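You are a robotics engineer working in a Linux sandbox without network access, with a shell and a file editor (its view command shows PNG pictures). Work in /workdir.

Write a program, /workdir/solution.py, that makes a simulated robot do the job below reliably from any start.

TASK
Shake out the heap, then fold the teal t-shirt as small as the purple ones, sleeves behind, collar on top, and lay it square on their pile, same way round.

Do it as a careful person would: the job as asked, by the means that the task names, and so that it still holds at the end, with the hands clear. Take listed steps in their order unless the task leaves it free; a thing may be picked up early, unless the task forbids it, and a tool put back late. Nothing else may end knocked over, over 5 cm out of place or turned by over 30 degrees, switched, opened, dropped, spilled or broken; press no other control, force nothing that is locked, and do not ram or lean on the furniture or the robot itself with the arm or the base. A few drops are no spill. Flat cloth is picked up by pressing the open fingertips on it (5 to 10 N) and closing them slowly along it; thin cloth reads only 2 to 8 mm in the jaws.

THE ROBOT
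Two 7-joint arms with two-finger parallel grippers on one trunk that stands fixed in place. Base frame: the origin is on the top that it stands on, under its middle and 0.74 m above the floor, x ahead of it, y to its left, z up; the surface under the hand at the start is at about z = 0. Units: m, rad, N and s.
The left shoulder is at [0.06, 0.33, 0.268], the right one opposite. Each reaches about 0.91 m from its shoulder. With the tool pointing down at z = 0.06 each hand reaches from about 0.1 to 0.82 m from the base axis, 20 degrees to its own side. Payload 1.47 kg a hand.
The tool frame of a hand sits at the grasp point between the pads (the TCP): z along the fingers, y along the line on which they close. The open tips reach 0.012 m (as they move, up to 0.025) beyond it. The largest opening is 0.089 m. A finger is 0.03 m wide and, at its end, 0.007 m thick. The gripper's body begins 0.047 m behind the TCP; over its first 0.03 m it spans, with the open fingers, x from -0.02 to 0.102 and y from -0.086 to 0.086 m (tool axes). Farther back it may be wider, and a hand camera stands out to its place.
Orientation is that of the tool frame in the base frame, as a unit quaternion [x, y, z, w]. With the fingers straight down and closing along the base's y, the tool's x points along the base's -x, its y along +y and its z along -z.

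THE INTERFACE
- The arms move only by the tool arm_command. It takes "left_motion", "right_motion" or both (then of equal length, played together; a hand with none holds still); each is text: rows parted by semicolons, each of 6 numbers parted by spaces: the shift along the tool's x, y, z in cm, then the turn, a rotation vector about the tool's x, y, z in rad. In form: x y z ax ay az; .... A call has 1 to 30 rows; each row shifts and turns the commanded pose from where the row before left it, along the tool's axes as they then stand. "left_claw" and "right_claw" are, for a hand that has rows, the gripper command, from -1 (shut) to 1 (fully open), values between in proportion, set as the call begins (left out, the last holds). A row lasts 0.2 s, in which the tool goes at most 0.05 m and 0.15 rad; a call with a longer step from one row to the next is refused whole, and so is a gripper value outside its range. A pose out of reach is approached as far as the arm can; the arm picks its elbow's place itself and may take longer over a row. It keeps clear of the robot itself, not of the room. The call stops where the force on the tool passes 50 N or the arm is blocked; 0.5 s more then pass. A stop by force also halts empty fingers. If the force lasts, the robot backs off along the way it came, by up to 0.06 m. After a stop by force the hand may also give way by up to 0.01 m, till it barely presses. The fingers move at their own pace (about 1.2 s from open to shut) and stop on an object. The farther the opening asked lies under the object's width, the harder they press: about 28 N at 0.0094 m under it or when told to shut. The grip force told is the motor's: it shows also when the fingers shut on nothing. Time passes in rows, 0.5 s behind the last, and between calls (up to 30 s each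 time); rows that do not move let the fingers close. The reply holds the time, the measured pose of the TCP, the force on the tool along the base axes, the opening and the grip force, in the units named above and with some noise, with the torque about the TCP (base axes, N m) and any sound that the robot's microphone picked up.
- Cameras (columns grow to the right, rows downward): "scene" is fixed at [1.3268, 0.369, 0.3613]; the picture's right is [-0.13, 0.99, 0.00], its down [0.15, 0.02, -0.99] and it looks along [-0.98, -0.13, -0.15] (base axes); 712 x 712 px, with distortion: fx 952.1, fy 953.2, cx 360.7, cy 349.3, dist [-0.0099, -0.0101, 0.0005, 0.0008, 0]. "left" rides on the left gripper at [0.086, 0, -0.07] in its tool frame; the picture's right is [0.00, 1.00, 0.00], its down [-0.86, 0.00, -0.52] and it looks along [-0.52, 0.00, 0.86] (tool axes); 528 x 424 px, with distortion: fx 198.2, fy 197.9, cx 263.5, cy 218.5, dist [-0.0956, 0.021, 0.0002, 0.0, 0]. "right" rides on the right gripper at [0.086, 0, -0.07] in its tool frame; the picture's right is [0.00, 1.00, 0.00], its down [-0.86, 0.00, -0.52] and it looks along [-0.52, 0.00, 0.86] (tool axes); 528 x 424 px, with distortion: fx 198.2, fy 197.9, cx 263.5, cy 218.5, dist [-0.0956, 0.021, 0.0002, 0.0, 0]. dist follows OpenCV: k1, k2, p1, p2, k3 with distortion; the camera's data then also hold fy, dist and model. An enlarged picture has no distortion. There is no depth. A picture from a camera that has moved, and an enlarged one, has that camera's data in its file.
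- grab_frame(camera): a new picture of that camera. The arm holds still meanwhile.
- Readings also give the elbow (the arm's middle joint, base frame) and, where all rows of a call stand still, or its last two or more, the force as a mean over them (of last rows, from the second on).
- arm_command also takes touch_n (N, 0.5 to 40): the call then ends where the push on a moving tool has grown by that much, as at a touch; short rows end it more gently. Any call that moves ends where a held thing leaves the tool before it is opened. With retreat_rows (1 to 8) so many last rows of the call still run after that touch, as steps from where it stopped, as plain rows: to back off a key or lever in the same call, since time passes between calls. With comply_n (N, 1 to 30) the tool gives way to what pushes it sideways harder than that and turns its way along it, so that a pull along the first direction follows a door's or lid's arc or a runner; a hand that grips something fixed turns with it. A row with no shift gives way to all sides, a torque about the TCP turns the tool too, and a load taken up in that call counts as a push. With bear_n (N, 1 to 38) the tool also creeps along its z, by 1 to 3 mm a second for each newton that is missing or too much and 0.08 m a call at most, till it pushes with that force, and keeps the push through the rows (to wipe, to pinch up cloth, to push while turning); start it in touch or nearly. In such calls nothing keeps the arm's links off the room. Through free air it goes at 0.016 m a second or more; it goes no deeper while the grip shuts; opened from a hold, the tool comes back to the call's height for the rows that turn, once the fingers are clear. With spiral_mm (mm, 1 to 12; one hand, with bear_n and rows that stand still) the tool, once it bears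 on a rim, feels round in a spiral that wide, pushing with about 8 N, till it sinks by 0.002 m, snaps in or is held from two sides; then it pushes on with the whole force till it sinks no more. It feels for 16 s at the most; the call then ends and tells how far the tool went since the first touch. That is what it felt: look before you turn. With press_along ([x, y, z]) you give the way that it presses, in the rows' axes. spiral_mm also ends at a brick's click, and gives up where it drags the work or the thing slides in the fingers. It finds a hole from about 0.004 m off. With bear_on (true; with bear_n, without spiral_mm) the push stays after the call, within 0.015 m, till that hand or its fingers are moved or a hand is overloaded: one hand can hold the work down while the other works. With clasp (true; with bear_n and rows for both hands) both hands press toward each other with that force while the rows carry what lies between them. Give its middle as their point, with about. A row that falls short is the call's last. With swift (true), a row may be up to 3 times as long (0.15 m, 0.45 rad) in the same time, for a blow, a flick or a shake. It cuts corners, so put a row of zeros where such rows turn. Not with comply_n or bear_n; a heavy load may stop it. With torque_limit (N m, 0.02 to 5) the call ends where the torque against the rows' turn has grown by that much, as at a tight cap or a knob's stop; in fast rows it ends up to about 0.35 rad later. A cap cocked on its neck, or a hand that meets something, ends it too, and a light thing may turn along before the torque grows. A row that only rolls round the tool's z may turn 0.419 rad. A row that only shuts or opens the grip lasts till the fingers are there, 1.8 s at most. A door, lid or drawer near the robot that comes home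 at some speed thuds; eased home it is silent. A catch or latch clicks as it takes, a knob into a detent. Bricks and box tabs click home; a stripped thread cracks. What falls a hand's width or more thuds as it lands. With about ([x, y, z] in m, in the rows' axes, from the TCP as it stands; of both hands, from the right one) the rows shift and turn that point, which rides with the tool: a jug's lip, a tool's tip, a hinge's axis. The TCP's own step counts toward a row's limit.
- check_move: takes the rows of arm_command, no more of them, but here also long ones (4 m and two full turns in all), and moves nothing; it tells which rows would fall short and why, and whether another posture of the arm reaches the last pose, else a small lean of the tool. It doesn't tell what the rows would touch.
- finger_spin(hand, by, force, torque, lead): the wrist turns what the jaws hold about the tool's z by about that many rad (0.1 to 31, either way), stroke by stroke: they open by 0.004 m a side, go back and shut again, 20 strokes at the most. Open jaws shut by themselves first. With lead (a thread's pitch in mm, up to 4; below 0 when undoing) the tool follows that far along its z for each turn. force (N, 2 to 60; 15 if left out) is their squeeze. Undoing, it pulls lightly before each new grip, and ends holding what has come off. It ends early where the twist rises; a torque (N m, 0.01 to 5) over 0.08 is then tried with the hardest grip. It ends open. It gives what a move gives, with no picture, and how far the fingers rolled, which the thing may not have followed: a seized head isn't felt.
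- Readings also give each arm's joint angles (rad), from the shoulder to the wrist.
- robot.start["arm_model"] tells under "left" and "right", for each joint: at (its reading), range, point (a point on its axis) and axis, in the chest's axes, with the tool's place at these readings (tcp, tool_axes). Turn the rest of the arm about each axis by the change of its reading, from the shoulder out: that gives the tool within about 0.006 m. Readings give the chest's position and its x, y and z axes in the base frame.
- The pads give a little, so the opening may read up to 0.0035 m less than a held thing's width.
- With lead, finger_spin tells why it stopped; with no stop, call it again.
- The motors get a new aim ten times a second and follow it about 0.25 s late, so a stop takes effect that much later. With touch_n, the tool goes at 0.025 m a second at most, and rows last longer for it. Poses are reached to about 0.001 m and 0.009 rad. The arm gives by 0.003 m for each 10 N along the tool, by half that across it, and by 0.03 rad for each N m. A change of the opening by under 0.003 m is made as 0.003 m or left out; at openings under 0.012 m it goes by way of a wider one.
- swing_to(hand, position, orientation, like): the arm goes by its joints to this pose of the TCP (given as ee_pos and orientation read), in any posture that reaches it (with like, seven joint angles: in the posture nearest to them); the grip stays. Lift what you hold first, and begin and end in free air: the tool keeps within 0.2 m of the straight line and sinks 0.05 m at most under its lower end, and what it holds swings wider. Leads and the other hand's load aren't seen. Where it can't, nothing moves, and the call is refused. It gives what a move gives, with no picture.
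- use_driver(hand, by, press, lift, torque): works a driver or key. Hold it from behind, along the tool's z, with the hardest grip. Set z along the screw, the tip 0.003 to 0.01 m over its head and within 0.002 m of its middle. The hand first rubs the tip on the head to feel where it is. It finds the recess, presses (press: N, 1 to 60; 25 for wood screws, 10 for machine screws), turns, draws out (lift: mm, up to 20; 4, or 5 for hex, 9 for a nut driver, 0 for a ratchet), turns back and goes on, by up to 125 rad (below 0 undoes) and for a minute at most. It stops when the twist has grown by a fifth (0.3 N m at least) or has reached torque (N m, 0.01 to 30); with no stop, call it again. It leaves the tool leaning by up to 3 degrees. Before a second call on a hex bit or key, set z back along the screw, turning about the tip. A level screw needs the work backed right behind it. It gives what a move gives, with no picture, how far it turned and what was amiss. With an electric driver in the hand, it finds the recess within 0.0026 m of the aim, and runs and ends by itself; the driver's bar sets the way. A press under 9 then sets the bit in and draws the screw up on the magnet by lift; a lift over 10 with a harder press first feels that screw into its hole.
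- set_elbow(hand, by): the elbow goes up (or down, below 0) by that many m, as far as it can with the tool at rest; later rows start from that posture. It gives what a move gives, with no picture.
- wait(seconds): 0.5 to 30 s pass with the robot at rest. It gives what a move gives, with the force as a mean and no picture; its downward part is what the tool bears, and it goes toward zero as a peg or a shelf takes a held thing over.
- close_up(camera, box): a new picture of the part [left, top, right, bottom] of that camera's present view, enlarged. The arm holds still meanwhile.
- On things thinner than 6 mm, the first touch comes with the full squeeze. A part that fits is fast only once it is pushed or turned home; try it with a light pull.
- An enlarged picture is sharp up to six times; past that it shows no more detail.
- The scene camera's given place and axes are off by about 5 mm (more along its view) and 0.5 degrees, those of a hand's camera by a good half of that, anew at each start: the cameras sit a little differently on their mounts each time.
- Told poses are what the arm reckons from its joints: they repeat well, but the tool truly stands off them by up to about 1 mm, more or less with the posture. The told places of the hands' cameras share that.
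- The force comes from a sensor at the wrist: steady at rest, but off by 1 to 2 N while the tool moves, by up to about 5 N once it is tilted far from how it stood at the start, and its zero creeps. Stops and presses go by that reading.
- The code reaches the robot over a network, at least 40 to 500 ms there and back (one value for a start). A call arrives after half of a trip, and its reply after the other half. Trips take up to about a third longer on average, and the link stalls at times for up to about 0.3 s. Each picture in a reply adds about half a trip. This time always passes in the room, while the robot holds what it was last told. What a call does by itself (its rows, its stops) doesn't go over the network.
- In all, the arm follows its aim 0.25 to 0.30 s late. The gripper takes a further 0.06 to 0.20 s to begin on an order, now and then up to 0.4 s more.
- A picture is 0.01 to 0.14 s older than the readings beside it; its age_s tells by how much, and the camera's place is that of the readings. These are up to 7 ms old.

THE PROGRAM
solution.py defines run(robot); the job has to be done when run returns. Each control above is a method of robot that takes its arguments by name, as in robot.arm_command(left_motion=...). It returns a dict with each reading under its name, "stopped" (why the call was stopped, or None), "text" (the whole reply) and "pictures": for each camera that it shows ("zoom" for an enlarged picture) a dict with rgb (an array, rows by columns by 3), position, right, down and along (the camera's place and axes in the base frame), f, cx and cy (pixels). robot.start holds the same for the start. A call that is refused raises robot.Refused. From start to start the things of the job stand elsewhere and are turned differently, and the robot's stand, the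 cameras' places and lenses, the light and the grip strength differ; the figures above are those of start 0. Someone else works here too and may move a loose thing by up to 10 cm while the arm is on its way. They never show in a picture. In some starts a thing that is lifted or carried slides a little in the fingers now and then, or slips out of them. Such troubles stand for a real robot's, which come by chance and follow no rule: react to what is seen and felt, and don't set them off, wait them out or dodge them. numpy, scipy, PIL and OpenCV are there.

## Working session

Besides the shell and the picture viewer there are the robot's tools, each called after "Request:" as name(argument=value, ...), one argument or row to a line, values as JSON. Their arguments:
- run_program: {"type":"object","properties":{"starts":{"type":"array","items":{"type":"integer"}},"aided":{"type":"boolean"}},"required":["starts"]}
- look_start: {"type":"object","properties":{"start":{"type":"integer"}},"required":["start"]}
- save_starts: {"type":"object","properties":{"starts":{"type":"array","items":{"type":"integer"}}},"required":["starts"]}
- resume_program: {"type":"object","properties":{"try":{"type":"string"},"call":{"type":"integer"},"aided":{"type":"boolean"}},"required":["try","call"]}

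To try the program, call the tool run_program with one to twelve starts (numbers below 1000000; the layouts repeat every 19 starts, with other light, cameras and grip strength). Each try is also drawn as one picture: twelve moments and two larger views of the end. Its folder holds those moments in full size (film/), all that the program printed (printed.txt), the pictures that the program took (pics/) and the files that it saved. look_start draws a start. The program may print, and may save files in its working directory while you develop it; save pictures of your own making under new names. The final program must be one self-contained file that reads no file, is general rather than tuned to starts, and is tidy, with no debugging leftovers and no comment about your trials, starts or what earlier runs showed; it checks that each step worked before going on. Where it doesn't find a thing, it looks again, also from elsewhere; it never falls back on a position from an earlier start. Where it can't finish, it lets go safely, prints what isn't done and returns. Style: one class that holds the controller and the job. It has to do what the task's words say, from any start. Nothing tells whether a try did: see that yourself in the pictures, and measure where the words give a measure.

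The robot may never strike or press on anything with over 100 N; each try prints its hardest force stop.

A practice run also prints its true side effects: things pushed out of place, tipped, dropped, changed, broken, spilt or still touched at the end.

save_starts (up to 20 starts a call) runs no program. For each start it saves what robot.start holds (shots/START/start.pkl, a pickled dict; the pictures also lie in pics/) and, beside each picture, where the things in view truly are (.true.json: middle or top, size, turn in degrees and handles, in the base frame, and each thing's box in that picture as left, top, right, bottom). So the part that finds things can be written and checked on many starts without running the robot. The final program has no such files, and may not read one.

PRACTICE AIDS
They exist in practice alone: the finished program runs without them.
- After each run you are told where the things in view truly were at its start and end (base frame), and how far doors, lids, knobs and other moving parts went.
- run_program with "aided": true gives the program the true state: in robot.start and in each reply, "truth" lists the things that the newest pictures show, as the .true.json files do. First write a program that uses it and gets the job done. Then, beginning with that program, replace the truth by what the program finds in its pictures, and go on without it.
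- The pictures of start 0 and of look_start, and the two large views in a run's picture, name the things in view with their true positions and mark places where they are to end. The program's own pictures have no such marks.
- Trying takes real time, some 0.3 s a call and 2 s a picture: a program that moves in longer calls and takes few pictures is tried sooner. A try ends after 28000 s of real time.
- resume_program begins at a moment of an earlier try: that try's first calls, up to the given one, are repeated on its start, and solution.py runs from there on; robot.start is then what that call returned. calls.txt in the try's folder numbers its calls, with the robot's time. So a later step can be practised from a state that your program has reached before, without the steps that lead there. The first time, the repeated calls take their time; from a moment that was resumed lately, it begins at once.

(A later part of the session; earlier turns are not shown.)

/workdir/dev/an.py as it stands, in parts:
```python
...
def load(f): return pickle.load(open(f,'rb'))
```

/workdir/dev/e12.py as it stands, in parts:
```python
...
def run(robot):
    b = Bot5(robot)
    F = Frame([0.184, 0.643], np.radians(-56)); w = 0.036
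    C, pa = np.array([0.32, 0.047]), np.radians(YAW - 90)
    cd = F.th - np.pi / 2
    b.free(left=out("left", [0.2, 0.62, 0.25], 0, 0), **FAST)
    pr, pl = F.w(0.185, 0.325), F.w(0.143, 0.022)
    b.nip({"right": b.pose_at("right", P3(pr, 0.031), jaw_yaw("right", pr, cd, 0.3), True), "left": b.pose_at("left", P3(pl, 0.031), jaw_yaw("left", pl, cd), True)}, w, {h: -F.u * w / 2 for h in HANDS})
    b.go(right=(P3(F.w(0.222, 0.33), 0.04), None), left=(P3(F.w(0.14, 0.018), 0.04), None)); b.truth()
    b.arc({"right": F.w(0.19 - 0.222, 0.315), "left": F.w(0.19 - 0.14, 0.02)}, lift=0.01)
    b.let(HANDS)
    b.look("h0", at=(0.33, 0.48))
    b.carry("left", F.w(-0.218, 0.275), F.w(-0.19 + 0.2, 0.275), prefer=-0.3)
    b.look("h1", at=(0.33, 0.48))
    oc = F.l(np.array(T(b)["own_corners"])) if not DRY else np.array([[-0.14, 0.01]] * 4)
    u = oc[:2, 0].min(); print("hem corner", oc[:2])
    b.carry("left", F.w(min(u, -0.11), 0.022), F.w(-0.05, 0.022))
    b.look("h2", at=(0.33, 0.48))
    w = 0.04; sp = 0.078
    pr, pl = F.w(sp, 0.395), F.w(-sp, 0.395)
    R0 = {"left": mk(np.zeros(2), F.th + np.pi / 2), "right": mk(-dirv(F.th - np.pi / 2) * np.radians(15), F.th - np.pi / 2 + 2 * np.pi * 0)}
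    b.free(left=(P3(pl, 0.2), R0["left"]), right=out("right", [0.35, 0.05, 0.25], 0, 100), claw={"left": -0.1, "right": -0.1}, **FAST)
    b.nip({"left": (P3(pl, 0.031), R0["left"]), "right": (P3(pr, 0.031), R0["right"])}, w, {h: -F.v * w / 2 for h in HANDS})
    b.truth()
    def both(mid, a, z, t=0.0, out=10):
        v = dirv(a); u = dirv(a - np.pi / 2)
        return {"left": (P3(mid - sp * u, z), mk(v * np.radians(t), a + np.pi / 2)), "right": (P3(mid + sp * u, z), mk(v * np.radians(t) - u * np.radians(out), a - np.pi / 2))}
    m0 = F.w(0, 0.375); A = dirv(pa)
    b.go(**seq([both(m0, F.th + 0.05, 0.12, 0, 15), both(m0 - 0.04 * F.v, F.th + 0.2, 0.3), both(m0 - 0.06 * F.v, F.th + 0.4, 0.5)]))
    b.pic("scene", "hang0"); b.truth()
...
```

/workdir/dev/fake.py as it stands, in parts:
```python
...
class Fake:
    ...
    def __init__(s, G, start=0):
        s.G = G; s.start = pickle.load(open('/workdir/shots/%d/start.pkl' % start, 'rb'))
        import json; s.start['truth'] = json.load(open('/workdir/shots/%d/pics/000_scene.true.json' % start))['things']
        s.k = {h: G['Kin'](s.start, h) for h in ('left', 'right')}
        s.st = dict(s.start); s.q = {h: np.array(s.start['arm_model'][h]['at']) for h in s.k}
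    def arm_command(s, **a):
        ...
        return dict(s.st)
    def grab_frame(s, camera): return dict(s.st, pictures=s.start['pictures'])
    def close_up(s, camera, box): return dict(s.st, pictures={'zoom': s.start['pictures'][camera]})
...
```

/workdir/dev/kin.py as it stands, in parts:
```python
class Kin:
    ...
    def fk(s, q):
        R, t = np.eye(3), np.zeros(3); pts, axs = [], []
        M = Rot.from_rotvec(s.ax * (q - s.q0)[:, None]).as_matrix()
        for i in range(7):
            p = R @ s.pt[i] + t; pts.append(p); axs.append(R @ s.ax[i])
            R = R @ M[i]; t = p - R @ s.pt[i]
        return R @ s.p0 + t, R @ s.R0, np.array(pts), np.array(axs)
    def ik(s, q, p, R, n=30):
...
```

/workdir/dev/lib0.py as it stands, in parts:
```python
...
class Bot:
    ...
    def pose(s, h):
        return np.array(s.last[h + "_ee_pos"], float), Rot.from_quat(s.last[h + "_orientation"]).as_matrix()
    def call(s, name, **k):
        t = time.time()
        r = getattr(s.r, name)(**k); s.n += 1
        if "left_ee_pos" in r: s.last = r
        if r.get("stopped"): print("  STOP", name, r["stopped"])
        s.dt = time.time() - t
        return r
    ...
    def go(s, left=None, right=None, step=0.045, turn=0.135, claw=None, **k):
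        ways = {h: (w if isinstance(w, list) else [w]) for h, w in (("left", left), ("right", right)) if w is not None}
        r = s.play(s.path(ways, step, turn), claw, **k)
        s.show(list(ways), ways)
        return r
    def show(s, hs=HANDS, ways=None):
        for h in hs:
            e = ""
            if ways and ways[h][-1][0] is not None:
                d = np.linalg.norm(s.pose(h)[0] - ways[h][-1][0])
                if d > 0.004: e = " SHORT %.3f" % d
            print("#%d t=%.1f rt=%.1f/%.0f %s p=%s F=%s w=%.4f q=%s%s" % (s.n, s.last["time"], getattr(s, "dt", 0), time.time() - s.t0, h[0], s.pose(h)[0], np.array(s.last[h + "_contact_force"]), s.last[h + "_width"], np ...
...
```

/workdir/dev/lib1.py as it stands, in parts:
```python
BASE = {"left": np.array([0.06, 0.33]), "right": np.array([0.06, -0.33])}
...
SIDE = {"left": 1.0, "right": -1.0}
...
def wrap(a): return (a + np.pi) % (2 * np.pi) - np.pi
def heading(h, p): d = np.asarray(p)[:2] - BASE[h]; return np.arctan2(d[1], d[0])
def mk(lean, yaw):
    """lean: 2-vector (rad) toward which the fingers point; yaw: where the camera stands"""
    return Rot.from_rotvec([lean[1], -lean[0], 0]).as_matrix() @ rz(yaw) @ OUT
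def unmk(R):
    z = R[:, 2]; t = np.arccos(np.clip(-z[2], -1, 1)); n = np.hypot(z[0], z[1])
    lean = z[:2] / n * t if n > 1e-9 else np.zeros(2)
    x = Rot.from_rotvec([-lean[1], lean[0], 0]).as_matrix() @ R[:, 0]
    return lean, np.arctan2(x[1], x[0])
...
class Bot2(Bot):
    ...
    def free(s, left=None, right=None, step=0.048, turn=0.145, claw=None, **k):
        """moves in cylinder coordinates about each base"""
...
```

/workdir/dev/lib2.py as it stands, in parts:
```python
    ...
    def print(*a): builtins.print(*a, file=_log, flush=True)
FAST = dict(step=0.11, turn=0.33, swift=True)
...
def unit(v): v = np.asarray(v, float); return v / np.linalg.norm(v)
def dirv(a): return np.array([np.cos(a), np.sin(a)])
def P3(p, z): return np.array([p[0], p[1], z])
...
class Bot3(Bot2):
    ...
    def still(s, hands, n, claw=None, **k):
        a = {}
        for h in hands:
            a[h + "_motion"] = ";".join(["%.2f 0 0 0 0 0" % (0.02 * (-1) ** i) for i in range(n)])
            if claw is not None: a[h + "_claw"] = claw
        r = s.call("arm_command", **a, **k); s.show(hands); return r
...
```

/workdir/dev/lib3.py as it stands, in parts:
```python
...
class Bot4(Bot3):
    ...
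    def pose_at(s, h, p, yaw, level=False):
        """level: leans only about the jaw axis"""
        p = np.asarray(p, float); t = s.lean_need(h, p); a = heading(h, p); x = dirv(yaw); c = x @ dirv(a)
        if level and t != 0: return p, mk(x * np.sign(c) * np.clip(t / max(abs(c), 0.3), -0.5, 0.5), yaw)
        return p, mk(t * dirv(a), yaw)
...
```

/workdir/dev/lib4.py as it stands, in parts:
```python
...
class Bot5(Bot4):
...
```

```bash
cd /workdir/dev; sed -i 's/YAW - 90/5/; s/np.radians(15), F.th - np.pi \/ 2 + 2 \* np.pi \* 0)/np.radians(15), F.th + np.pi \/ 2)/; s/np.radians(out), a - np.pi \/ 2)/np.radians(out), a + np.pi \/ 2)/; s/\[0.35, 0.05, 0.25\], 0, 100)/[0.3, 0.1, 0.25], 10, -20)/' e12.py; ./mk.sh lib1.py kin.py lib2.py lib3.py lib4.py e12.py; python3 fake.py 0 runs/012_start0/v_g0.pkl 2>&1 | grep -v TRUTH | grep -B1 -A2 -E '!!!!|SHORT|Trace|Error' | cut -c1-170;  python3 fake.py 0 runs/012_start0/v_g0.pkl 2>&1 | grep -v TRUTH | grep '^#' | tail -32 | cut -c1-170
```

```text
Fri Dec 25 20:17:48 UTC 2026
      [left rows 14 minelbowx 0.08 err 0.000 dq 0.11 elbow [0.1  0.32 0.56] wrist [0.14 0.52 0.28]] 
      [right rows 14 minelbowx 0.14 err 0.023 dq 0.30 elbow [ 0.21 -0.07  0.24] wrist [0.4  0.22 0.24]] !!!!
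#7 t=111.5 rt=0.0/0 l p=[0.154 0.598 0.034] F=[ 0.3 -0.4 -0.2] w=0.0888 q=[-1.83 -0.2   0.68  2.9   0.32  0.42  0.71]
#7 t=111.5 rt=0.0/0 r p=[0.379 0.382 0.033] F=[-0.1 -0.3 -0.3] w=0.0300 q=[ 0.96  1.49  0.45  0.34  0.    1.12 -1.21] SHORT 0.020
      [left rows 1 minelbowx 0.08 err 0.000 dq 0.00 elbow [0.1  0.32 0.56] wrist [0.14 0.52 0.28]] 
      [right rows 1 minelbowx 0.21 err 0.000 dq 0.00 elbow [ 0.21 -0.07  0.24] wrist [0.4  0.22 0.24]] 
--
      [left rows 12 minelbowx 0.04 err 0.000 dq 0.22 elbow [0.1  0.24 0.55] wrist [0.34 0.4  0.75]] 
      [right rows 12 minelbowx 0.12 err 0.084 dq 0.44 elbow [ 0.14 -0.13  0.47] wrist [0.24 0.14 0.67]] !!!!
#38 t=151.0 rt=0.0/0 l p=[0.403 0.447 0.5  ] F=[ 0.3 -0.4 -0.2] w=0.0888 q=[-1.63 -0.45  0.85  1.46  0.36  1.97  0.31]
#38 t=151.0 rt=0.0/0 r p=[0.294 0.258 0.449] F=[-0.1 -0.3 -0.3] w=0.0300 q=[ 1.22  0.65 -0.04  0.52 -0.01  1.75  0.19] SHORT 0.081
#39 pic hang0 rt=0.0 (712, 712, 3)
      [left rows 9 minelbowx 0.01 err 0.000 dq 0.14 elbow [0.03 0.07 0.41] wrist [0.14 0.07 0.74]] 
#31 t=141.6 rt=0.0/0 l p=[0.33 0.48 0.42] F=[ 0.3 -0.4 -0.2] w=0.0888 q=[-1.37 -0.83  0.45  2.12  0.43  1.61 -0.46]
#32 pic h2 rt=0.0 (424, 528, 3)
#33 t=142.9 rt=0.0/0 l p=[0.47  0.359 0.2  ] F=[ 0.3 -0.4 -0.2] w=0.0888 q=[-1.5  -0.66  1.25  2.26  0.67  1.21 -0.01]
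#33 t=142.9 rt=0.0/0 r p=[0.3  0.1  0.25] F=[-0.1 -0.3 -0.3] w=0.0300 q=[ 0.51 -0.07  0.54  2.1   0.05  0.93  0.31]
#34 t=144.1 rt=0.0/0 l p=[0.47  0.359 0.101] F=[ 0.3 -0.4 -0.2] w=0.0888 q=[-1.69 -0.61  1.58  2.38  0.79  0.93 -0.06]
#34 t=144.1 rt=0.0/0 r p=[0.34  0.272 0.101] F=[-0.1 -0.3 -0.3] w=0.0300 q=[ 0.81  0.7   0.46  1.56 -0.61  0.8   0.95]
#35 t=145.2 rt=0.0/0 l p=[0.47  0.359 0.031] F=[ 0.3 -0.4 -0.2] w=0.0888 q=[-1.93 -0.63  1.9   2.4   0.94  0.76 -0.15]
#35 t=145.2 rt=0.0/0 r p=[0.34  0.272 0.031] F=[-0.1 -0.3 -0.3] w=0.0300 q=[ 0.85  0.81  0.39  1.56 -0.68  0.68  1.01]
#36 t=146.2 rt=0.0/0 l p=[0.47  0.359 0.031] F=[ 0.3 -0.4 -0.2] w=0.0888 q=[-1.93 -0.63  1.9   2.4   0.94  0.76 -0.15]
#36 t=146.2 rt=0.0/0 r p=[0.34  0.272 0.031] F=[-0.1 -0.3 -0.3] w=0.0300 q=[ 0.85  0.81  0.39  1.56 -0.68  0.68  1.01]
#37 t=147.9 rt=0.0/0 l p=[0.458 0.376 0.031] F=[ 0.3 -0.4 -0.2] w=0.0888 q=[-1.94 -0.61  1.88  2.43  0.94  0.75 -0.19]
#37 t=147.9 rt=0.0/0 r p=[0.329 0.288 0.031] F=[-0.1 -0.3 -0.3] w=0.0300 q=[ 0.89  0.85  0.39  1.5  -0.68  0.71  1.03]
#38 t=151.0 rt=0.0/0 l p=[0.403 0.447 0.5  ] F=[ 0.3 -0.4 -0.2] w=0.0888 q=[-1.63 -0.45  0.85  1.46  0.36  1.97  0.31]
#38 t=151.0 rt=0.0/0 r p=[0.294 0.258 0.449] F=[-0.1 -0.3 -0.3] w=0.0300 q=[ 1.22  0.65 -0.04  0.52 -0.01  1.75  0.19] SHORT 0.081
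#39 pic hang0 rt=0.0 (712, 712, 3)
#40 t=153.4 rt=0.0/0 l p=[0.204 0.115 0.493] F=[ 0.3 -0.4 -0.2] w=0.0888 q=[-1.4  -1.26  0.31  1.56  0.77  2.71  1.08]
#40 t=153.4 rt=0.0/0 r p=[ 0.217 -0.04   0.493] F=[-0.1 -0.3 -0.3] w=0.0300 q=[ 1.16 -0.47 -0.1   1.75  0.05  1.72 -0.59]
#41 pic hang1 rt=0.0 (712, 712, 3)
#42 t=156.1 rt=0.0/0 l p=[0.483 0.14  0.253] F=[ 0.3 -0.4 -0.2] w=0.0888 q=[-1.77 -1.68  0.86  1.87  1.46  2.28  1.16]
#42 t=156.1 rt=0.0/0 r p=[ 0.496 -0.016  0.253] F=[-0.1 -0.3 -0.3] w=0.0300 q=[ 1.02  0.17 -0.49  1.81  0.26  1.12 -1.23]
#43 pic hang2 rt=0.0 (712, 712, 3)
#44 t=158.5 rt=0.0/0 l p=[0.224 0.117 0.103] F=[ 0.3 -0.4 -0.2] w=0.0888 q=[-1.1  -2.02  1.15  2.49  1.33  2.59  1.15]
#44 t=158.5 rt=0.0/0 r p=[ 0.237 -0.039  0.103] F=[-0.1 -0.3 -0.3] w=0.0300 q=[ 1.22 -0.06 -0.43  2.5   0.48  0.97 -1.19]
#45 pic hang3 rt=0.0 (712, 712, 3)
#46 t=159.6 rt=0.0/0 l p=[0.224 0.117 0.103] F=[ 0.3 -0.4 -0.2] w=0.0888 q=[-1.1  -2.02  1.15  2.49  1.33  2.59  1.15]
#46 t=159.6 rt=0.0/0 r p=[ 0.237 -0.039  0.103] F=[-0.1 -0.3 -0.3] w=0.0300 q=[ 1.22 -0.06 -0.43  2.5   0.48  0.97 -1.19]
#47 t=161.2 rt=0.0/0 l p=[0.224 0.117 0.263] F=[ 0.3 -0.4 -0.2] w=0.0888 q=[-1.14 -1.89  0.59  2.38  0.98  2.45  1.17]
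#47 t=161.2 rt=0.0/0 r p=[ 0.237 -0.039  0.263] F=[-0.1 -0.3 -0.3] w=0.0300 q=[ 1.15 -0.59 -0.17  2.5   0.02  1.08 -0.66]
#48 t=162.9 rt=0.0/0 l p=[0.4  0.4  0.35] F=[ 0.3 -0.4 -0.2] w=0.0888 q=[-1.5  -1.    0.74  2.21  0.73  1.62 -0.7 ]
#49 t=164.1 rt=0.0/0 r p=[0.32  0.047 0.36 ] F=[-0.1 -0.3 -0.3] w=0.0300 q=[ 1.01 -0.24 -0.04  1.97 -0.01  1.2   0.01]
#50 pic end rt=0.0 (424, 528, 3)
#51 pic ends rt=0.0 (712, 712, 3)
```

```bash
cd /workdir/dev; cat >> lib4.py <<'EOF'
def fit(h, p, yaw, lean=(0.0, 0.0)):
    p = np.asarray(p, float); d = dirv(heading(h, p)); S = P3(BASE[h], 0.268)
    for t in range(0, 91):
        R = mk(np.asarray(lean) + np.radians(t) * d, yaw)
        if np.linalg.norm(p - 0.247 * R[:, 2] - P3(0.02 * d, 0) - S) < 0.635: break
    return p, R
def _arc(s, ends, hk=0.8, n=8, z1=0.034, lift=0.0):
    P = {}
    for h, q in ends.items():
        p, R = s.pose(h); lean0, yaw = unmk(R); d = np.linalg.norm(q - p[:2]) / 2; P[h] = []
        lean1 = unmk(s.pose_at(h, P3(q, z1), yaw)[1])[0]
        for i in range(1, n + 1):
            a = np.pi * i / n; k = (1 - np.cos(a)) / 2
            P[h].append(fit(h, P3(p[:2] + (q - p[:2]) * k, p[2] + (z1 - p[2]) * k + (hk * d + lift) * np.sin(a)), yaw, lean0 + (lean1 - lean0) * k))
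    s.go(**P)
Bot5.arc = _arc
def _let(s, hands, w=0.03):
    s.still(hands, 1, w / 0.089 * 2 - 1)
    s.go(**{h: (s.pose(h)[0] - 0.08 * s.pose(h)[1][:, 2], None) for h in hands})
Bot5.let = _let
EOF
python3 - <<'EOF'
s=open('fake.py').read()
s=s.replace("    def grab_frame","""    def set_elbow(s, hand, by):
        k = s.k[hand]; q = s.q[hand]; p, R, pts, _ = k.fk(q); z0 = pts[3][2]
        for _ in range(200):
            tp, tR, pts, axs = k.fk(q); J = np.vstack([np.cross(axs, tp - pts).T, axs.T]); n = np.linalg.svd(J)[2][-1]
            c = [k.ik(q + sg * 0.03 * n, p, R)[0] for sg in (1, -1)]; zs = [k.fk(x)[2][3][2] * np.sign(by) for x in c]
            if max(zs) <= pts[3][2] * np.sign(by) or abs(pts[3][2] - z0) > abs(by): break
            q = c[int(np.argmax(zs))]
        s.q[hand] = q; s.st[hand + '_joint angles'] = list(q); return dict(s.st)
    def grab_frame""")
open('fake.py','w').write(s)
s=open('e12.py').read()
s=s.replace('''return {"left": (P3(mid - sp * u, z), mk(v * np.radians(t), a + np.pi / 2)), "right": (P3(mid + sp * u, z), mk(v * np.radians(t) - u * np.radians(out), a + np.pi / 2))}''','''return {"left": fit("left", P3(mid - sp * u, z), a + np.pi / 2, v * np.radians(t)), "right": fit("right", P3(mid + sp * u, z), a + np.pi / 2, v * np.radians(t) - u * np.radians(out))}''')
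s=s.replace('''    w = 0.04; sp = 0.078''','''    b.call("set_elbow", hand="left", by=0.2); b.call("set_elbow", hand="right", by=0.2); b.show()
    w = 0.04; sp = 0.078''')
open('e12.py','w').write(s)
EOF
./mk.sh lib1.py kin.py lib2.py lib3.py lib4.py e12.py; python3 fake.py 0 runs/012_start0/v_g0.pkl 2>&1 | grep -v TRUTH | grep -B1 -A2 -E '!!!!|SHORT|Trace|Error' | cut -c1-170;  python3 fake.py 0 runs/012_start0/v_g0.pkl 2>&1 | grep -v TRUTH | tail -48 | cut -c1-170
```

```text
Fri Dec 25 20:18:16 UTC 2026
#41 pic hang0 rt=0.0 (712, 712, 3)
      [left rows 9 minelbowx -0.13 err 0.000 dq 0.14 elbow [-0.09  0.17  0.47] wrist [0.13 0.12 0.74]] !!!!
      [right rows 9 minelbowx -0.05 err 0.000 dq 0.17 elbow [-0.02 -0.38  0.55] wrist [ 0.17 -0.14  0.73]] 
#42 t=153.4 rt=0.0/0 l p=[0.204 0.115 0.493] F=[ 0.3 -0.4 -0.2] w=0.0888 q=[-0.68 -0.97  0.54  1.68  0.59  2.27  1.71]
--
#43 pic hang1 rt=0.0 (712, 712, 3)
      [left rows 11 minelbowx -0.15 err 0.000 dq 0.13 elbow [0.06 0.13 0.48] wrist [0.41 0.13 0.5 ]] !!!!
      [right rows 11 minelbowx -0.06 err 0.000 dq 0.10 elbow [ 0.14 -0.28  0.55] wrist [ 0.43 -0.09  0.49]] 
#44 t=156.2 rt=0.0/0 l p=[0.483 0.14  0.253] F=[ 0.3 -0.4 -0.2] w=0.0888 q=[-1.3  -0.78  1.34  1.95  0.76  1.45  1.5 ]
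--
#45 pic hang2 rt=0.0 (712, 712, 3)
      [left rows 9 minelbowx -0.12 err 0.000 dq 0.18 elbow [-0.08  0.15  0.46] wrist [0.26 0.12 0.36]] !!!!
      [right rows 9 minelbowx 0.02 err 0.000 dq 0.14 elbow [ 0.09 -0.3   0.56] wrist [ 0.28 -0.11  0.35]] 
#46 t=158.7 rt=0.0/0 l p=[0.224 0.117 0.103] F=[ 0.3 -0.4 -0.2] w=0.0888 q=[-0.71 -0.91  1.3   2.58  0.98  1.59  1.55]
--
#47 pic hang3 rt=0.0 (712, 712, 3)
      [left rows 2 minelbowx -0.12 err 0.000 dq 0.00 elbow [-0.08  0.15  0.46] wrist [0.26 0.12 0.36]] !!!!
      [right rows 2 minelbowx 0.05 err 0.000 dq 0.00 elbow [ 0.09 -0.3   0.56] wrist [ 0.28 -0.11  0.35]] 
#48 t=159.8 rt=0.0/0 l p=[0.224 0.117 0.103] F=[ 0.3 -0.4 -0.2] w=0.0888 q=[-0.71 -0.91  1.3   2.58  0.98  1.59  1.55]
#48 t=159.8 rt=0.0/0 r p=[ 0.237 -0.039  0.103] F=[-0.1 -0.3 -0.3] w=0.0300 q=[ 0.66 -0.05  0.13  2.5   0.51  0.99 -1.21]
      [left rows 5 minelbowx -0.20 err 0.000 dq 0.14 elbow [-0.17  0.19  0.39] wrist [0.15 0.12 0.51]] !!!!
      [right rows 5 minelbowx -0.07 err 0.000 dq 0.14 elbow [-0.04 -0.39  0.54] wrist [ 0.19 -0.13  0.5 ]] 
#49 t=161.4 rt=0.0/0 l p=[0.224 0.117 0.263] F=[ 0.3 -0.4 -0.2] w=0.0888 q=[-0.39 -1.27  0.77  2.48  0.75  1.76  1.72]
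#49 t=161.4 rt=0.0/0 r p=[ 0.237 -0.039  0.263] F=[-0.1 -0.3 -0.3] w=0.0300 q=[ 0.66 -0.59  0.25  2.49  0.29  1.12 -0.9 ]
      [left rows 5 minelbowx -0.17 err 0.000 dq 0.39 elbow [-0.05  0.26  0.54] wrist [0.29 0.37 0.58]] !!!!
#50 t=163.1 rt=0.0/0 l p=[0.4  0.4  0.35] F=[ 0.3 -0.4 -0.2] w=0.0888 q=[-0.49 -0.61  0.21  2.27  0.14  1.3  -0.13]
      [right rows 3 minelbowx -0.06 err 0.000 dq 0.27 elbow [ 0.02 -0.32  0.56] wrist [ 0.24 -0.05  0.59]] 
#36 t=144.1 rt=0.0/0 l p=[0.47  0.359 0.101] F=[ 0.3 -0.4 -0.2] w=0.0888 q=[-0.45  0.01  0.38  2.43 -0.01  0.7   0.53]
#36 t=144.1 rt=0.0/0 r p=[0.34  0.272 0.101] F=[-0.1 -0.3 -0.3] w=0.0300 q=[ 0.98  0.66  0.24  1.57 -0.42  0.74  0.84]
      [left rows 2 minelbowx 0.09 err 0.000 dq 0.11 elbow [0.17 0.36 0.54] wrist [0.39 0.36 0.28]] 
      [right rows 2 minelbowx 0.17 err 0.000 dq 0.07 elbow [ 0.18 -0.12  0.44] wrist [0.28 0.16 0.26]] 
#37 t=145.2 rt=0.0/0 l p=[0.47  0.359 0.031] F=[ 0.3 -0.4 -0.2] w=0.0888 q=[-0.44  0.2   0.35  2.47 -0.15  0.49  0.63]
#37 t=145.2 rt=0.0/0 r p=[0.34  0.272 0.031] F=[-0.1 -0.3 -0.3] w=0.0300 q=[ 1.    0.78  0.19  1.58 -0.47  0.62  0.9 ]
      [left rows 2 minelbowx 0.11 err 0.000 dq 0.00 elbow [0.17 0.36 0.54] wrist [0.39 0.36 0.28]] 
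      [right rows 2 minelbowx 0.17 err 0.000 dq 0.00 elbow [ 0.18 -0.12  0.44] wrist [0.28 0.16 0.26]] 
#38 t=146.2 rt=0.0/0 l p=[0.47  0.359 0.031] F=[ 0.3 -0.4 -0.2] w=0.0888 q=[-0.44  0.2   0.35  2.47 -0.15  0.49  0.63]
#38 t=146.2 rt=0.0/0 r p=[0.34  0.272 0.031] F=[-0.1 -0.3 -0.3] w=0.0300 q=[ 1.    0.78  0.19  1.58 -0.47  0.62  0.9 ]
      [left rows 5 minelbowx 0.11 err 0.000 dq 0.02 elbow [0.16 0.36 0.55] wrist [0.38 0.37 0.28]] 
      [right rows 5 minelbowx 0.17 err 0.000 dq 0.02 elbow [ 0.18 -0.11  0.43] wrist [0.27 0.18 0.26]] 
#39 t=147.9 rt=0.0/0 l p=[0.458 0.376 0.031] F=[ 0.3 -0.4 -0.2] w=0.0888 q=[-0.47  0.18  0.34  2.5  -0.13  0.47  0.57]
#39 t=147.9 rt=0.0/0 r p=[0.329 0.288 0.031] F=[-0.1 -0.3 -0.3] w=0.0300 q=[ 1.04  0.81  0.19  1.52 -0.47  0.65  0.92]
      [left rows 12 minelbowx -0.03 err 0.000 dq 0.18 elbow [0.05 0.31 0.56] wrist [0.33 0.42 0.75]] 
      [right rows 12 minelbowx 0.11 err 0.000 dq 0.08 elbow [ 0.12 -0.23  0.54] wrist [0.23 0.1  0.61]] 
#40 t=151.0 rt=0.0/0 l p=[0.403 0.447 0.5  ] F=[ 0.3 -0.4 -0.2] w=0.0888 q=[-0.65 -0.23  0.24  1.47  0.06  1.89  0.6 ]
#40 t=151.0 rt=0.0/0 r p=[0.318 0.316 0.5  ] F=[-0.1 -0.3 -0.3] w=0.0300 q=[ 0.83  0.25  0.45  1.36 -0.24  0.72  0.33]
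#41 pic hang0 rt=0.0 (712, 712, 3)
      [left rows 9 minelbowx -0.13 err 0.000 dq 0.14 elbow [-0.09  0.17  0.47] wrist [0.13 0.12 0.74]] !!!!
      [right rows 9 minelbowx -0.05 err 0.000 dq 0.17 elbow [-0.02 -0.38  0.55] wrist [ 0.17 -0.14  0.73]] 
#42 t=153.4 rt=0.0/0 l p=[0.204 0.115 0.493] F=[ 0.3 -0.4 -0.2] w=0.0888 q=[-0.68 -0.97  0.54  1.68  0.59  2.27  1.71]
#42 t=153.4 rt=0.0/0 r p=[ 0.217 -0.04   0.493] F=[-0.1 -0.3 -0.3] w=0.0300 q=[ 0.64 -0.49  0.21  1.74  0.23  1.75 -0.77]
#43 pic hang1 rt=0.0 (712, 712, 3)
      [left rows 11 minelbowx -0.15 err 0.000 dq 0.13 elbow [0.06 0.13 0.48] wrist [0.41 0.13 0.5 ]] !!!!
      [right rows 11 minelbowx -0.06 err 0.000 dq 0.10 elbow [ 0.14 -0.28  0.55] wrist [ 0.43 -0.09  0.49]] 
#44 t=156.2 rt=0.0/0 l p=[0.483 0.14  0.253] F=[ 0.3 -0.4 -0.2] w=0.0888 q=[-1.3  -0.78  1.34  1.95  0.76  1.45  1.5 ]
#44 t=156.2 rt=0.0/0 r p=[ 0.496 -0.016  0.253] F=[-0.1 -0.3 -0.3] w=0.0300 q=[ 0.52  0.15  0.05  1.81  0.17  1.1  -1.16]
#45 pic hang2 rt=0.0 (712, 712, 3)
      [left rows 9 minelbowx -0.12 err 0.000 dq 0.18 elbow [-0.08  0.15  0.46] wrist [0.26 0.12 0.36]] !!!!
      [right rows 9 minelbowx 0.02 err 0.000 dq 0.14 elbow [ 0.09 -0.3   0.56] wrist [ 0.28 -0.11  0.35]] 
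#46 t=158.7 rt=0.0/0 l p=[0.224 0.117 0.103] F=[ 0.3 -0.4 -0.2] w=0.0888 q=[-0.71 -0.91  1.3   2.58  0.98  1.59  1.55]
#46 t=158.7 rt=0.0/0 r p=[ 0.237 -0.039  0.103] F=[-0.1 -0.3 -0.3] w=0.0300 q=[ 0.66 -0.05  0.13  2.5   0.51  0.99 -1.21]
#47 pic hang3 rt=0.0 (712, 712, 3)
      [left rows 2 minelbowx -0.12 err 0.000 dq 0.00 elbow [-0.08  0.15  0.46] wrist [0.26 0.12 0.36]] !!!!
      [right rows 2 minelbowx 0.05 err 0.000 dq 0.00 elbow [ 0.09 -0.3   0.56] wrist [ 0.28 -0.11  0.35]] 
#48 t=159.8 rt=0.0/0 l p=[0.224 0.117 0.103] F=[ 0.3 -0.4 -0.2] w=0.0888 q=[-0.71 -0.91  1.3   2.58  0.98  1.59  1.55]
#48 t=159.8 rt=0.0/0 r p=[ 0.237 -0.039  0.103] F=[-0.1 -0.3 -0.3] w=0.0300 q=[ 0.66 -0.05  0.13  2.5   0.51  0.99 -1.21]
      [left rows 5 minelbowx -0.20 err 0.000 dq 0.14 elbow [-0.17  0.19  0.39] wrist [0.15 0.12 0.51]] !!!!
      [right rows 5 minelbowx -0.07 err 0.000 dq 0.14 elbow [-0.04 -0.39  0.54] wrist [ 0.19 -0.13  0.5 ]] 
#49 t=161.4 rt=0.0/0 l p=[0.224 0.117 0.263] F=[ 0.3 -0.4 -0.2] w=0.0888 q=[-0.39 -1.27  0.77  2.48  0.75  1.76  1.72]
#49 t=161.4 rt=0.0/0 r p=[ 0.237 -0.039  0.263] F=[-0.1 -0.3 -0.3] w=0.0300 q=[ 0.66 -0.59  0.25  2.49  0.29  1.12 -0.9 ]
      [left rows 5 minelbowx -0.17 err 0.000 dq 0.39 elbow [-0.05  0.26  0.54] wrist [0.29 0.37 0.58]] !!!!
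#50 t=163.1 rt=0.0/0 l p=[0.4  0.4  0.35] F=[ 0.3 -0.4 -0.2] w=0.0888 q=[-0.49 -0.61  0.21  2.27  0.14  1.3  -0.13]
      [right rows 3 minelbowx -0.06 err 0.000 dq 0.27 elbow [ 0.02 -0.32  0.56] wrist [ 0.24 -0.05  0.59]] 
#51 t=164.3 rt=0.0/0 r p=[0.32  0.047 0.36 ] F=[-0.1 -0.3 -0.3] w=0.0300 q=[ 0.43 -0.27  0.46  1.97  0.14  1.21 -0.11]
#52 pic end rt=0.0 (424, 528, 3)
#53 pic ends rt=0.0 (712, 712, 3)
```

```bash
cd /workdir/dev; cat >> lib4.py <<'EOF'
def _swing(s, h, p, R, q3):
    k = Kin(START, h); a = heading(h, p); sp = wrap(unmk(R)[1] - a)
    q = np.array([a - q3, -0.3, q3, 2.2, 0, 1.2, sp * SIDE[h]])
    for _ in range(15):
        q[0] += 0.5 * (q[2] - q3); q[2] += 0.5 * (q3 - q[2]); q, e = k.ik(q, p, R)
    s.call("swing_to", hand=h, position=[float(x) for x in p], orientation=[float(x) for x in Rot.from_matrix(R).as_quat()], like=[float(x) for x in q]); print("swing", q, e); s.show([h])
Bot5.swing = _swing
EOF
python3 - <<'EOF'
import pickle,numpy as np
st=pickle.load(open('/workdir/shots/0/start.pkl','rb'))
print(st['arm_model']['left']); print(st['arm_model']['right'])
s=open('fake.py').read()
s=s.replace("    def grab_frame","""    def swing_to(s, hand, position, orientation, like):
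        Rot = s.G['Rot']; q, e = s.k[hand].ik(like, np.array(position), Rot.from_quat(orientation).as_matrix()); s.q[hand] = q
        tp, tR, pts, _ = s.k[hand].fk(q); print('      [swing', np.round(pts[3], 2), e, ']')
        s.st[hand + '_ee_pos'] = list(tp); s.st[hand + '_orientation'] = list(Rot.from_matrix(tR).as_quat()); s.st[hand + '_joint angles'] = list(q); s.st['time'] += 2
        return dict(s.st)
    def grab_frame""",1)
open('fake.py','w').write(s)
EOF
```

```text
{'at': [-1.03655, -0.5229, 0.5421, 2.10277, 0.26058, 1.49906, 2.56738], 'range': [[-3.05433, 3.05433], [-2.02458, 2.05949], [-3.05433, 3.05433], [-0.05236, 3.15905], [-3.05433, 3.05433], [-1.65806, 3.10669], [-3.05433, 3.05433]], 'point': [[0.06, 0.33, 0.0], [0.06, 0.33, 0.0], [-0.0145, 0.2041, 0.2539], [0.0286, 0.2238, 0.2763], [0.3308, 0.3955, 0.3267], [0.3308, 0.3955, 0.3267], [0.3946, 0.4369, 0.2298]], 'axis': [[0.0, 0.0, -1.0], [-0.8606, 0.5093, 0.0], [0.2543, 0.4298, -0.8664], [-0.5096, 0.8209, 0.2576], [-0.8374, -0.542, 0.0709], [-0.5434, 0.8395, 0.0007], [-0.0002, -0.001, 1.0]], 'slides': [False, False, False, False, False, False, False], 'tcp': [0.3946, 0.4371, 0.08], 'tool_axes': [[-1.0, -0.0002, -0.0002], [-0.0002, 1.0, 0.001], [0.0002, 0.001, -1.0]]}
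{'at': [0.7669, 0.06301, 0.08587, 1.73381, -0.00698, 1.34565, -2.28673], 'range': [[-3.05433, 3.05433], [-2.02458, 2.05949], [-3.05433, 3.05433], [-0.05236, 3.15905], [-3.05433, 3.05433], [-1.65806, 3.10669], [-3.05433, 3.05433]], 'point': [[0.06, -0.33, 0.0], [0.06, -0.33, 0.0], [0.0733, -0.3172, 0.2925], [0.1078, -0.2777, 0.2892], [0.3388, -0.0133, 0.288], [0.3388, -0.0133, 0.288], [0.3888, 0.0439, 0.1909]], 'axis': [[0.0, 0.0, 1.0], [-0.694, 0.72, 0.0], [0.0454, 0.0437, 0.998], [-0.753, 0.658, 0.0054], [0.6404, 0.7347, -0.2239], [-0.754, 0.6568, -0.0014], [0.0006, -0.0015, -1.0]], 'slides': [False, False, False, False, False, False, False], 'tcp': [0.3889, 0.0436, 0.0411], 'tool_axes': [[-1.0, 0.0006, -0.0006], [0.0006, 1.0, -0.0015], [0.0006, -0.0015, -1.0]]}
```

```bash
cd /workdir/dev; cat >> lib4.py <<'EOF'
def posture(h, p, R, off):
    k = Kin(START, h); a = heading(h, p); sp = wrap(unmk(R)[1] - a)
    q, e = k.ik(np.array([-SIDE[h] * a, 0.0, 0.0, 2.0, 0, 1.2, sp * SIDE[h]]), p, R)
    for _ in range(100):
        tp, tR, pts, axs = k.fk(q); w = unit(pts[4][:2] - BASE[h]); n = np.array([-w[1], w[0], 0]); err = off - (pts[3] - P3(BASE[h], 0)) @ n
        if abs(err) < 0.004: break
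        N = np.linalg.svd(np.vstack([np.cross(axs, tp - pts).T, axs.T]))[2][-1]
        g = sum(N[i] * np.cross(axs[i], pts[3] - pts[i]) for i in range(3)) @ n
        q, e = k.ik(q + N * np.clip(err / g, -0.15, 0.15), p, R)
    return q
def _swing(s, h, p, R, off):
    q = posture(h, p, R, off)
    s.call("swing_to", hand=h, position=[float(x) for x in p], orientation=[float(x) for x in Rot.from_matrix(R).as_quat()], like=[float(x) for x in q]); print("swing", q); s.show([h])
Bot5.swing = _swing
EOF
python3 - <<'EOF'
s=open('e12.py').read()
s=s.replace('''    b.call("set_elbow", hand="left", by=0.2); b.call("set_elbow", hand="right", by=0.2); b.show()\n''','')
s=s.replace('''    b.free(left=(P3(pl, 0.2), R0["left"]), right=''','''    b.swing("left", P3(pl, 0.2), R0["left"], 0.14)\n    b.free(right=''').replace('claw={"left": -0.1, "right": -0.1}, **FAST','claw={"right": -0.1}, **FAST')
s=s.replace("    b = Bot5(robot)\n","    global START; START = robot.start if 'arm_model' in robot.start else pickle.load(open('/workdir/shots/0/start.pkl', 'rb'))\n    b = Bot5(robot)\n")
open('e12.py','w').write(s)
EOF
./mk.sh lib1.py kin.py lib2.py lib3.py lib4.py e12.py; python3 fake.py 0 runs/012_start0/v_g0.pkl 2>&1 | grep -v TRUTH | grep  -E '!!!!|SHORT|Trace|Error' | cut -c1-170;  python3 fake.py 0 runs/012_start0/v_g0.pkl 2>&1 | grep -v TRUTH | tail -62 | grep -E 'left|swing| l ' | cut -c1-170; python3 -c "
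import pickle; print(pickle.load(open('/workdir/runs/012_start0/v_g0.pkl','rb'))['read'].keys())"
```

```text
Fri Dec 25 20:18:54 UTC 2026
      [left rows 2 minelbowx 0.13 err 0.000 dq 0.38 elbow [0.16 0.28 0.54] wrist [0.23 0.58 0.36]] 
#29 t=138.9 rt=0.0/0 l p=[0.238 0.653 0.116] F=[ 0.3 -0.4 -0.2] w=0.0888 q=[-2.27 -0.42  1.2   2.54  0.53  0.83  0.69]
      [left rows 6 minelbowx 0.02 err 0.000 dq 0.27 elbow [0.04 0.14 0.5 ] wrist [0.24 0.39 0.65]] 
#31 t=141.6 rt=0.0/0 l p=[0.33 0.48 0.42] F=[ 0.3 -0.4 -0.2] w=0.0888 q=[-1.37 -0.83  0.45  2.12  0.43  1.61 -0.46]
      [swing [0.07 0.47 0.53] 7.519398090211429e-05 ]
swing [ 1.28  -0.541 -1.211  2.271 -0.558  1.144  0.969]
#33 t=143.6 rt=0.0/0 l p=[0.47  0.359 0.2  ] F=[ 0.3 -0.4 -0.2] w=0.0888 q=[ 1.28 -0.54 -1.21  2.27 -0.56  1.14  0.97]
      [left rows 3 minelbowx 0.03 err 0.000 dq 0.17 elbow [0.11 0.46 0.53] wrist [0.4  0.39 0.35]] 
#35 t=146.1 rt=0.0/0 l p=[0.47  0.359 0.101] F=[ 0.3 -0.4 -0.2] w=0.0888 q=[ 1.54 -0.44 -1.6   2.4  -0.61  0.83  0.98]
      [left rows 2 minelbowx 0.08 err 0.000 dq 0.21 elbow [0.15 0.46 0.52] wrist [0.4  0.39 0.28]] 
#36 t=147.2 rt=0.0/0 l p=[0.47  0.359 0.031] F=[ 0.3 -0.4 -0.2] w=0.0888 q=[ 1.89 -0.49 -2.01  2.42 -0.77  0.65  1.08]
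      [left rows 2 minelbowx 0.10 err 0.000 dq 0.00 elbow [0.15 0.46 0.52] wrist [0.4  0.39 0.28]] 
#37 t=148.2 rt=0.0/0 l p=[0.47  0.359 0.031] F=[ 0.3 -0.4 -0.2] w=0.0888 q=[ 1.89 -0.49 -2.01  2.42 -0.77  0.65  1.08]
      [left rows 5 minelbowx 0.09 err 0.000 dq 0.03 elbow [0.14 0.46 0.52] wrist [0.39 0.41 0.28]] 
#38 t=149.9 rt=0.0/0 l p=[0.458 0.376 0.031] F=[ 0.3 -0.4 -0.2] w=0.0888 q=[ 1.81 -0.46 -1.99  2.45 -0.76  0.63  1.03]
      [left rows 12 minelbowx -0.05 err 0.000 dq 0.33 elbow [0.04 0.42 0.55] wrist [0.33 0.45 0.75]] 
#39 t=153.0 rt=0.0/0 l p=[0.403 0.447 0.5  ] F=[ 0.3 -0.4 -0.2] w=0.0888 q=[ 0.89 -0.41 -0.82  1.46 -0.32  1.95  0.99]
      [left rows 9 minelbowx -0.07 err 0.000 dq 0.19 elbow [-0.03  0.39  0.54] wrist [0.15 0.17 0.74]] 
#41 t=155.4 rt=0.0/0 l p=[0.204 0.115 0.493] F=[ 0.3 -0.4 -0.2] w=0.0888 q=[ 0.67 -0.57  0.17  1.76  0.1   1.95  2.5 ]
      [left rows 10 minelbowx -0.08 err 0.000 dq 0.19 elbow [0.1  0.31 0.56] wrist [0.41 0.17 0.5 ]] 
#43 t=158.1 rt=0.0/0 l p=[0.483 0.14  0.253] F=[ 0.3 -0.4 -0.2] w=0.0888 q=[ 0.55 -0.04 -0.12  2.01 -0.    1.17  2.09]
      [left rows 9 minelbowx -0.02 err 0.000 dq 0.12 elbow [0.05 0.34 0.57] wrist [0.27 0.16 0.35]] 
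#45 t=160.5 rt=0.0/0 l p=[0.224 0.117 0.103] F=[ 0.3 -0.4 -0.2] w=0.0888 q=[ 0.73 -0.23 -0.04  2.66  0.34  1.05  2.13]
      [left rows 2 minelbowx 0.01 err 0.000 dq 0.00 elbow [0.05 0.34 0.57] wrist [0.27 0.16 0.35]] 
#47 t=161.6 rt=0.0/0 l p=[0.224 0.117 0.103] F=[ 0.3 -0.4 -0.2] w=0.0888 q=[ 0.73 -0.23 -0.04  2.66  0.34  1.05  2.13]
      [left rows 5 minelbowx -0.09 err 0.000 dq 0.14 elbow [-0.07  0.43  0.52] wrist [0.17 0.17 0.51]] 
#48 t=163.2 rt=0.0/0 l p=[0.224 0.117 0.263] F=[ 0.3 -0.4 -0.2] w=0.0888 q=[ 0.72 -0.75  0.15  2.56  0.11  1.33  2.46]
      [left rows 5 minelbowx -0.09 err 0.000 dq 0.39 elbow [-0.05  0.49  0.5 ] wrist [0.29 0.42 0.58]] 
#49 t=164.9 rt=0.0/0 l p=[0.4  0.4  0.35] F=[ 0.3 -0.4 -0.2] w=0.0888 q=[ 0.81 -0.83 -0.65  2.24 -0.55  1.46  0.52]
dict_keys(['stopped', 'time', 'left_ee_pos', 'left_orientation', 'left_contact_force', 'left_wrist_torque', 'left_width', 'left_finger_force', 'left_joint angles', 'left_elbow', 'right_ee_pos', 'right_orientation', 'right_contact_force', 'right_wrist_torque', 'right_width', 'right_finger_force', 'right_joint angles', 'right_elbow', "left joints allow a turn about the tool's z of", 'chest position', 'chest axes', 'stops so far', 'truth'])
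```

```bash
cd /workdir/dev; python3 - <<'EOF'
import pickle
st=pickle.load(open('/workdir/shots/0/start.pkl','rb'))
open('model.py','w').write("START = "+repr({k:st[k] for k in ('arm_model','chest position','chest axes')})+"\n")
s=open('e12.py').read()
s=s.replace("    global START; START = robot.start if 'arm_model' in robot.start else pickle.load(open('/workdir/shots/0/start.pkl', 'rb'))\n","")
open('e12.py','w').write(s)
EOF
./mk.sh model.py lib1.py kin.py lib2.py lib3.py lib4.py e12.py; python3 fake.py 0 runs/012_start0/v_g0.pkl 2>&1 | tail -2
```

```text
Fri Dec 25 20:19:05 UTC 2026
   TRUTH {'centre': [0.295, 0.478, 0.004], 'corners': [[0.559, 0.529, 0.008], [0.314, 0.729, 0.004], [0.049, 0.588, 0.01], [0.199, 0.258, 0.007]], 'top_z': 0.028, 'own_corners': [[0.058, 0.592, 0.006], [0.314, 0.729, 0.004], [0.551, 0.522, 0.007], [0.21, 0.262, 0.002]], 'lies_open': 0.88, 'neck': [0.387, 0.355, 0.021]}
#52 pic ends rt=0.0 (712, 712, 3)
```

Request:
resume_program(
  try="012_start0",
  call=59,
  aided=true,
)

```text
start 0: the program ran to its end; ended at 182 s after 52 calls; force stops 0; side effects: none; picture: runs/014_start0/film.png
truly, at the start (base frame, m): teal painting t-shirt middle [0.326, 0.416, 0.032], its own corners (two of the hem, then the upper outer ends) [[0.259, 0.417, 0.002], [0.313, 0.42, 0.001], [0.369, 0.322, 0.001], [0.268, 0.497, 0.001]], the middle of its top edge [0.421, 0.394, 0.002], 21% lying open; folded purple t-shirt middle [0.32, 0.047, 0.04], turned 95.0 degrees; folded purple t-shirt middle [0.308, 0.04, 0.019], turned 92.0 degrees; t-shirt board middle [0.315, 0.042, 0.005], turned 93.0 degrees
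truly, at the end (base frame, m): teal painting t-shirt middle [0.29, 0.094, 0.065], its own corners (two of the hem, then the upper outer ends) [[0.193, 0.145, 0.01], [0.262, 0.13, 0.054], [0.344, 0.103, 0.067], [0.277, 0.122, 0.052]], the middle of its top edge [0.303, 0.12, 0.095], 22% lying open; folded purple t-shirt middle [0.32, 0.047, 0.04], turned 95.0 degrees; folded purple t-shirt middle [0.308, 0.04, 0.019], turned 92.0 degrees; t-shirt board middle [0.315, 0.042, 0.005], turned 93.0 degrees
```

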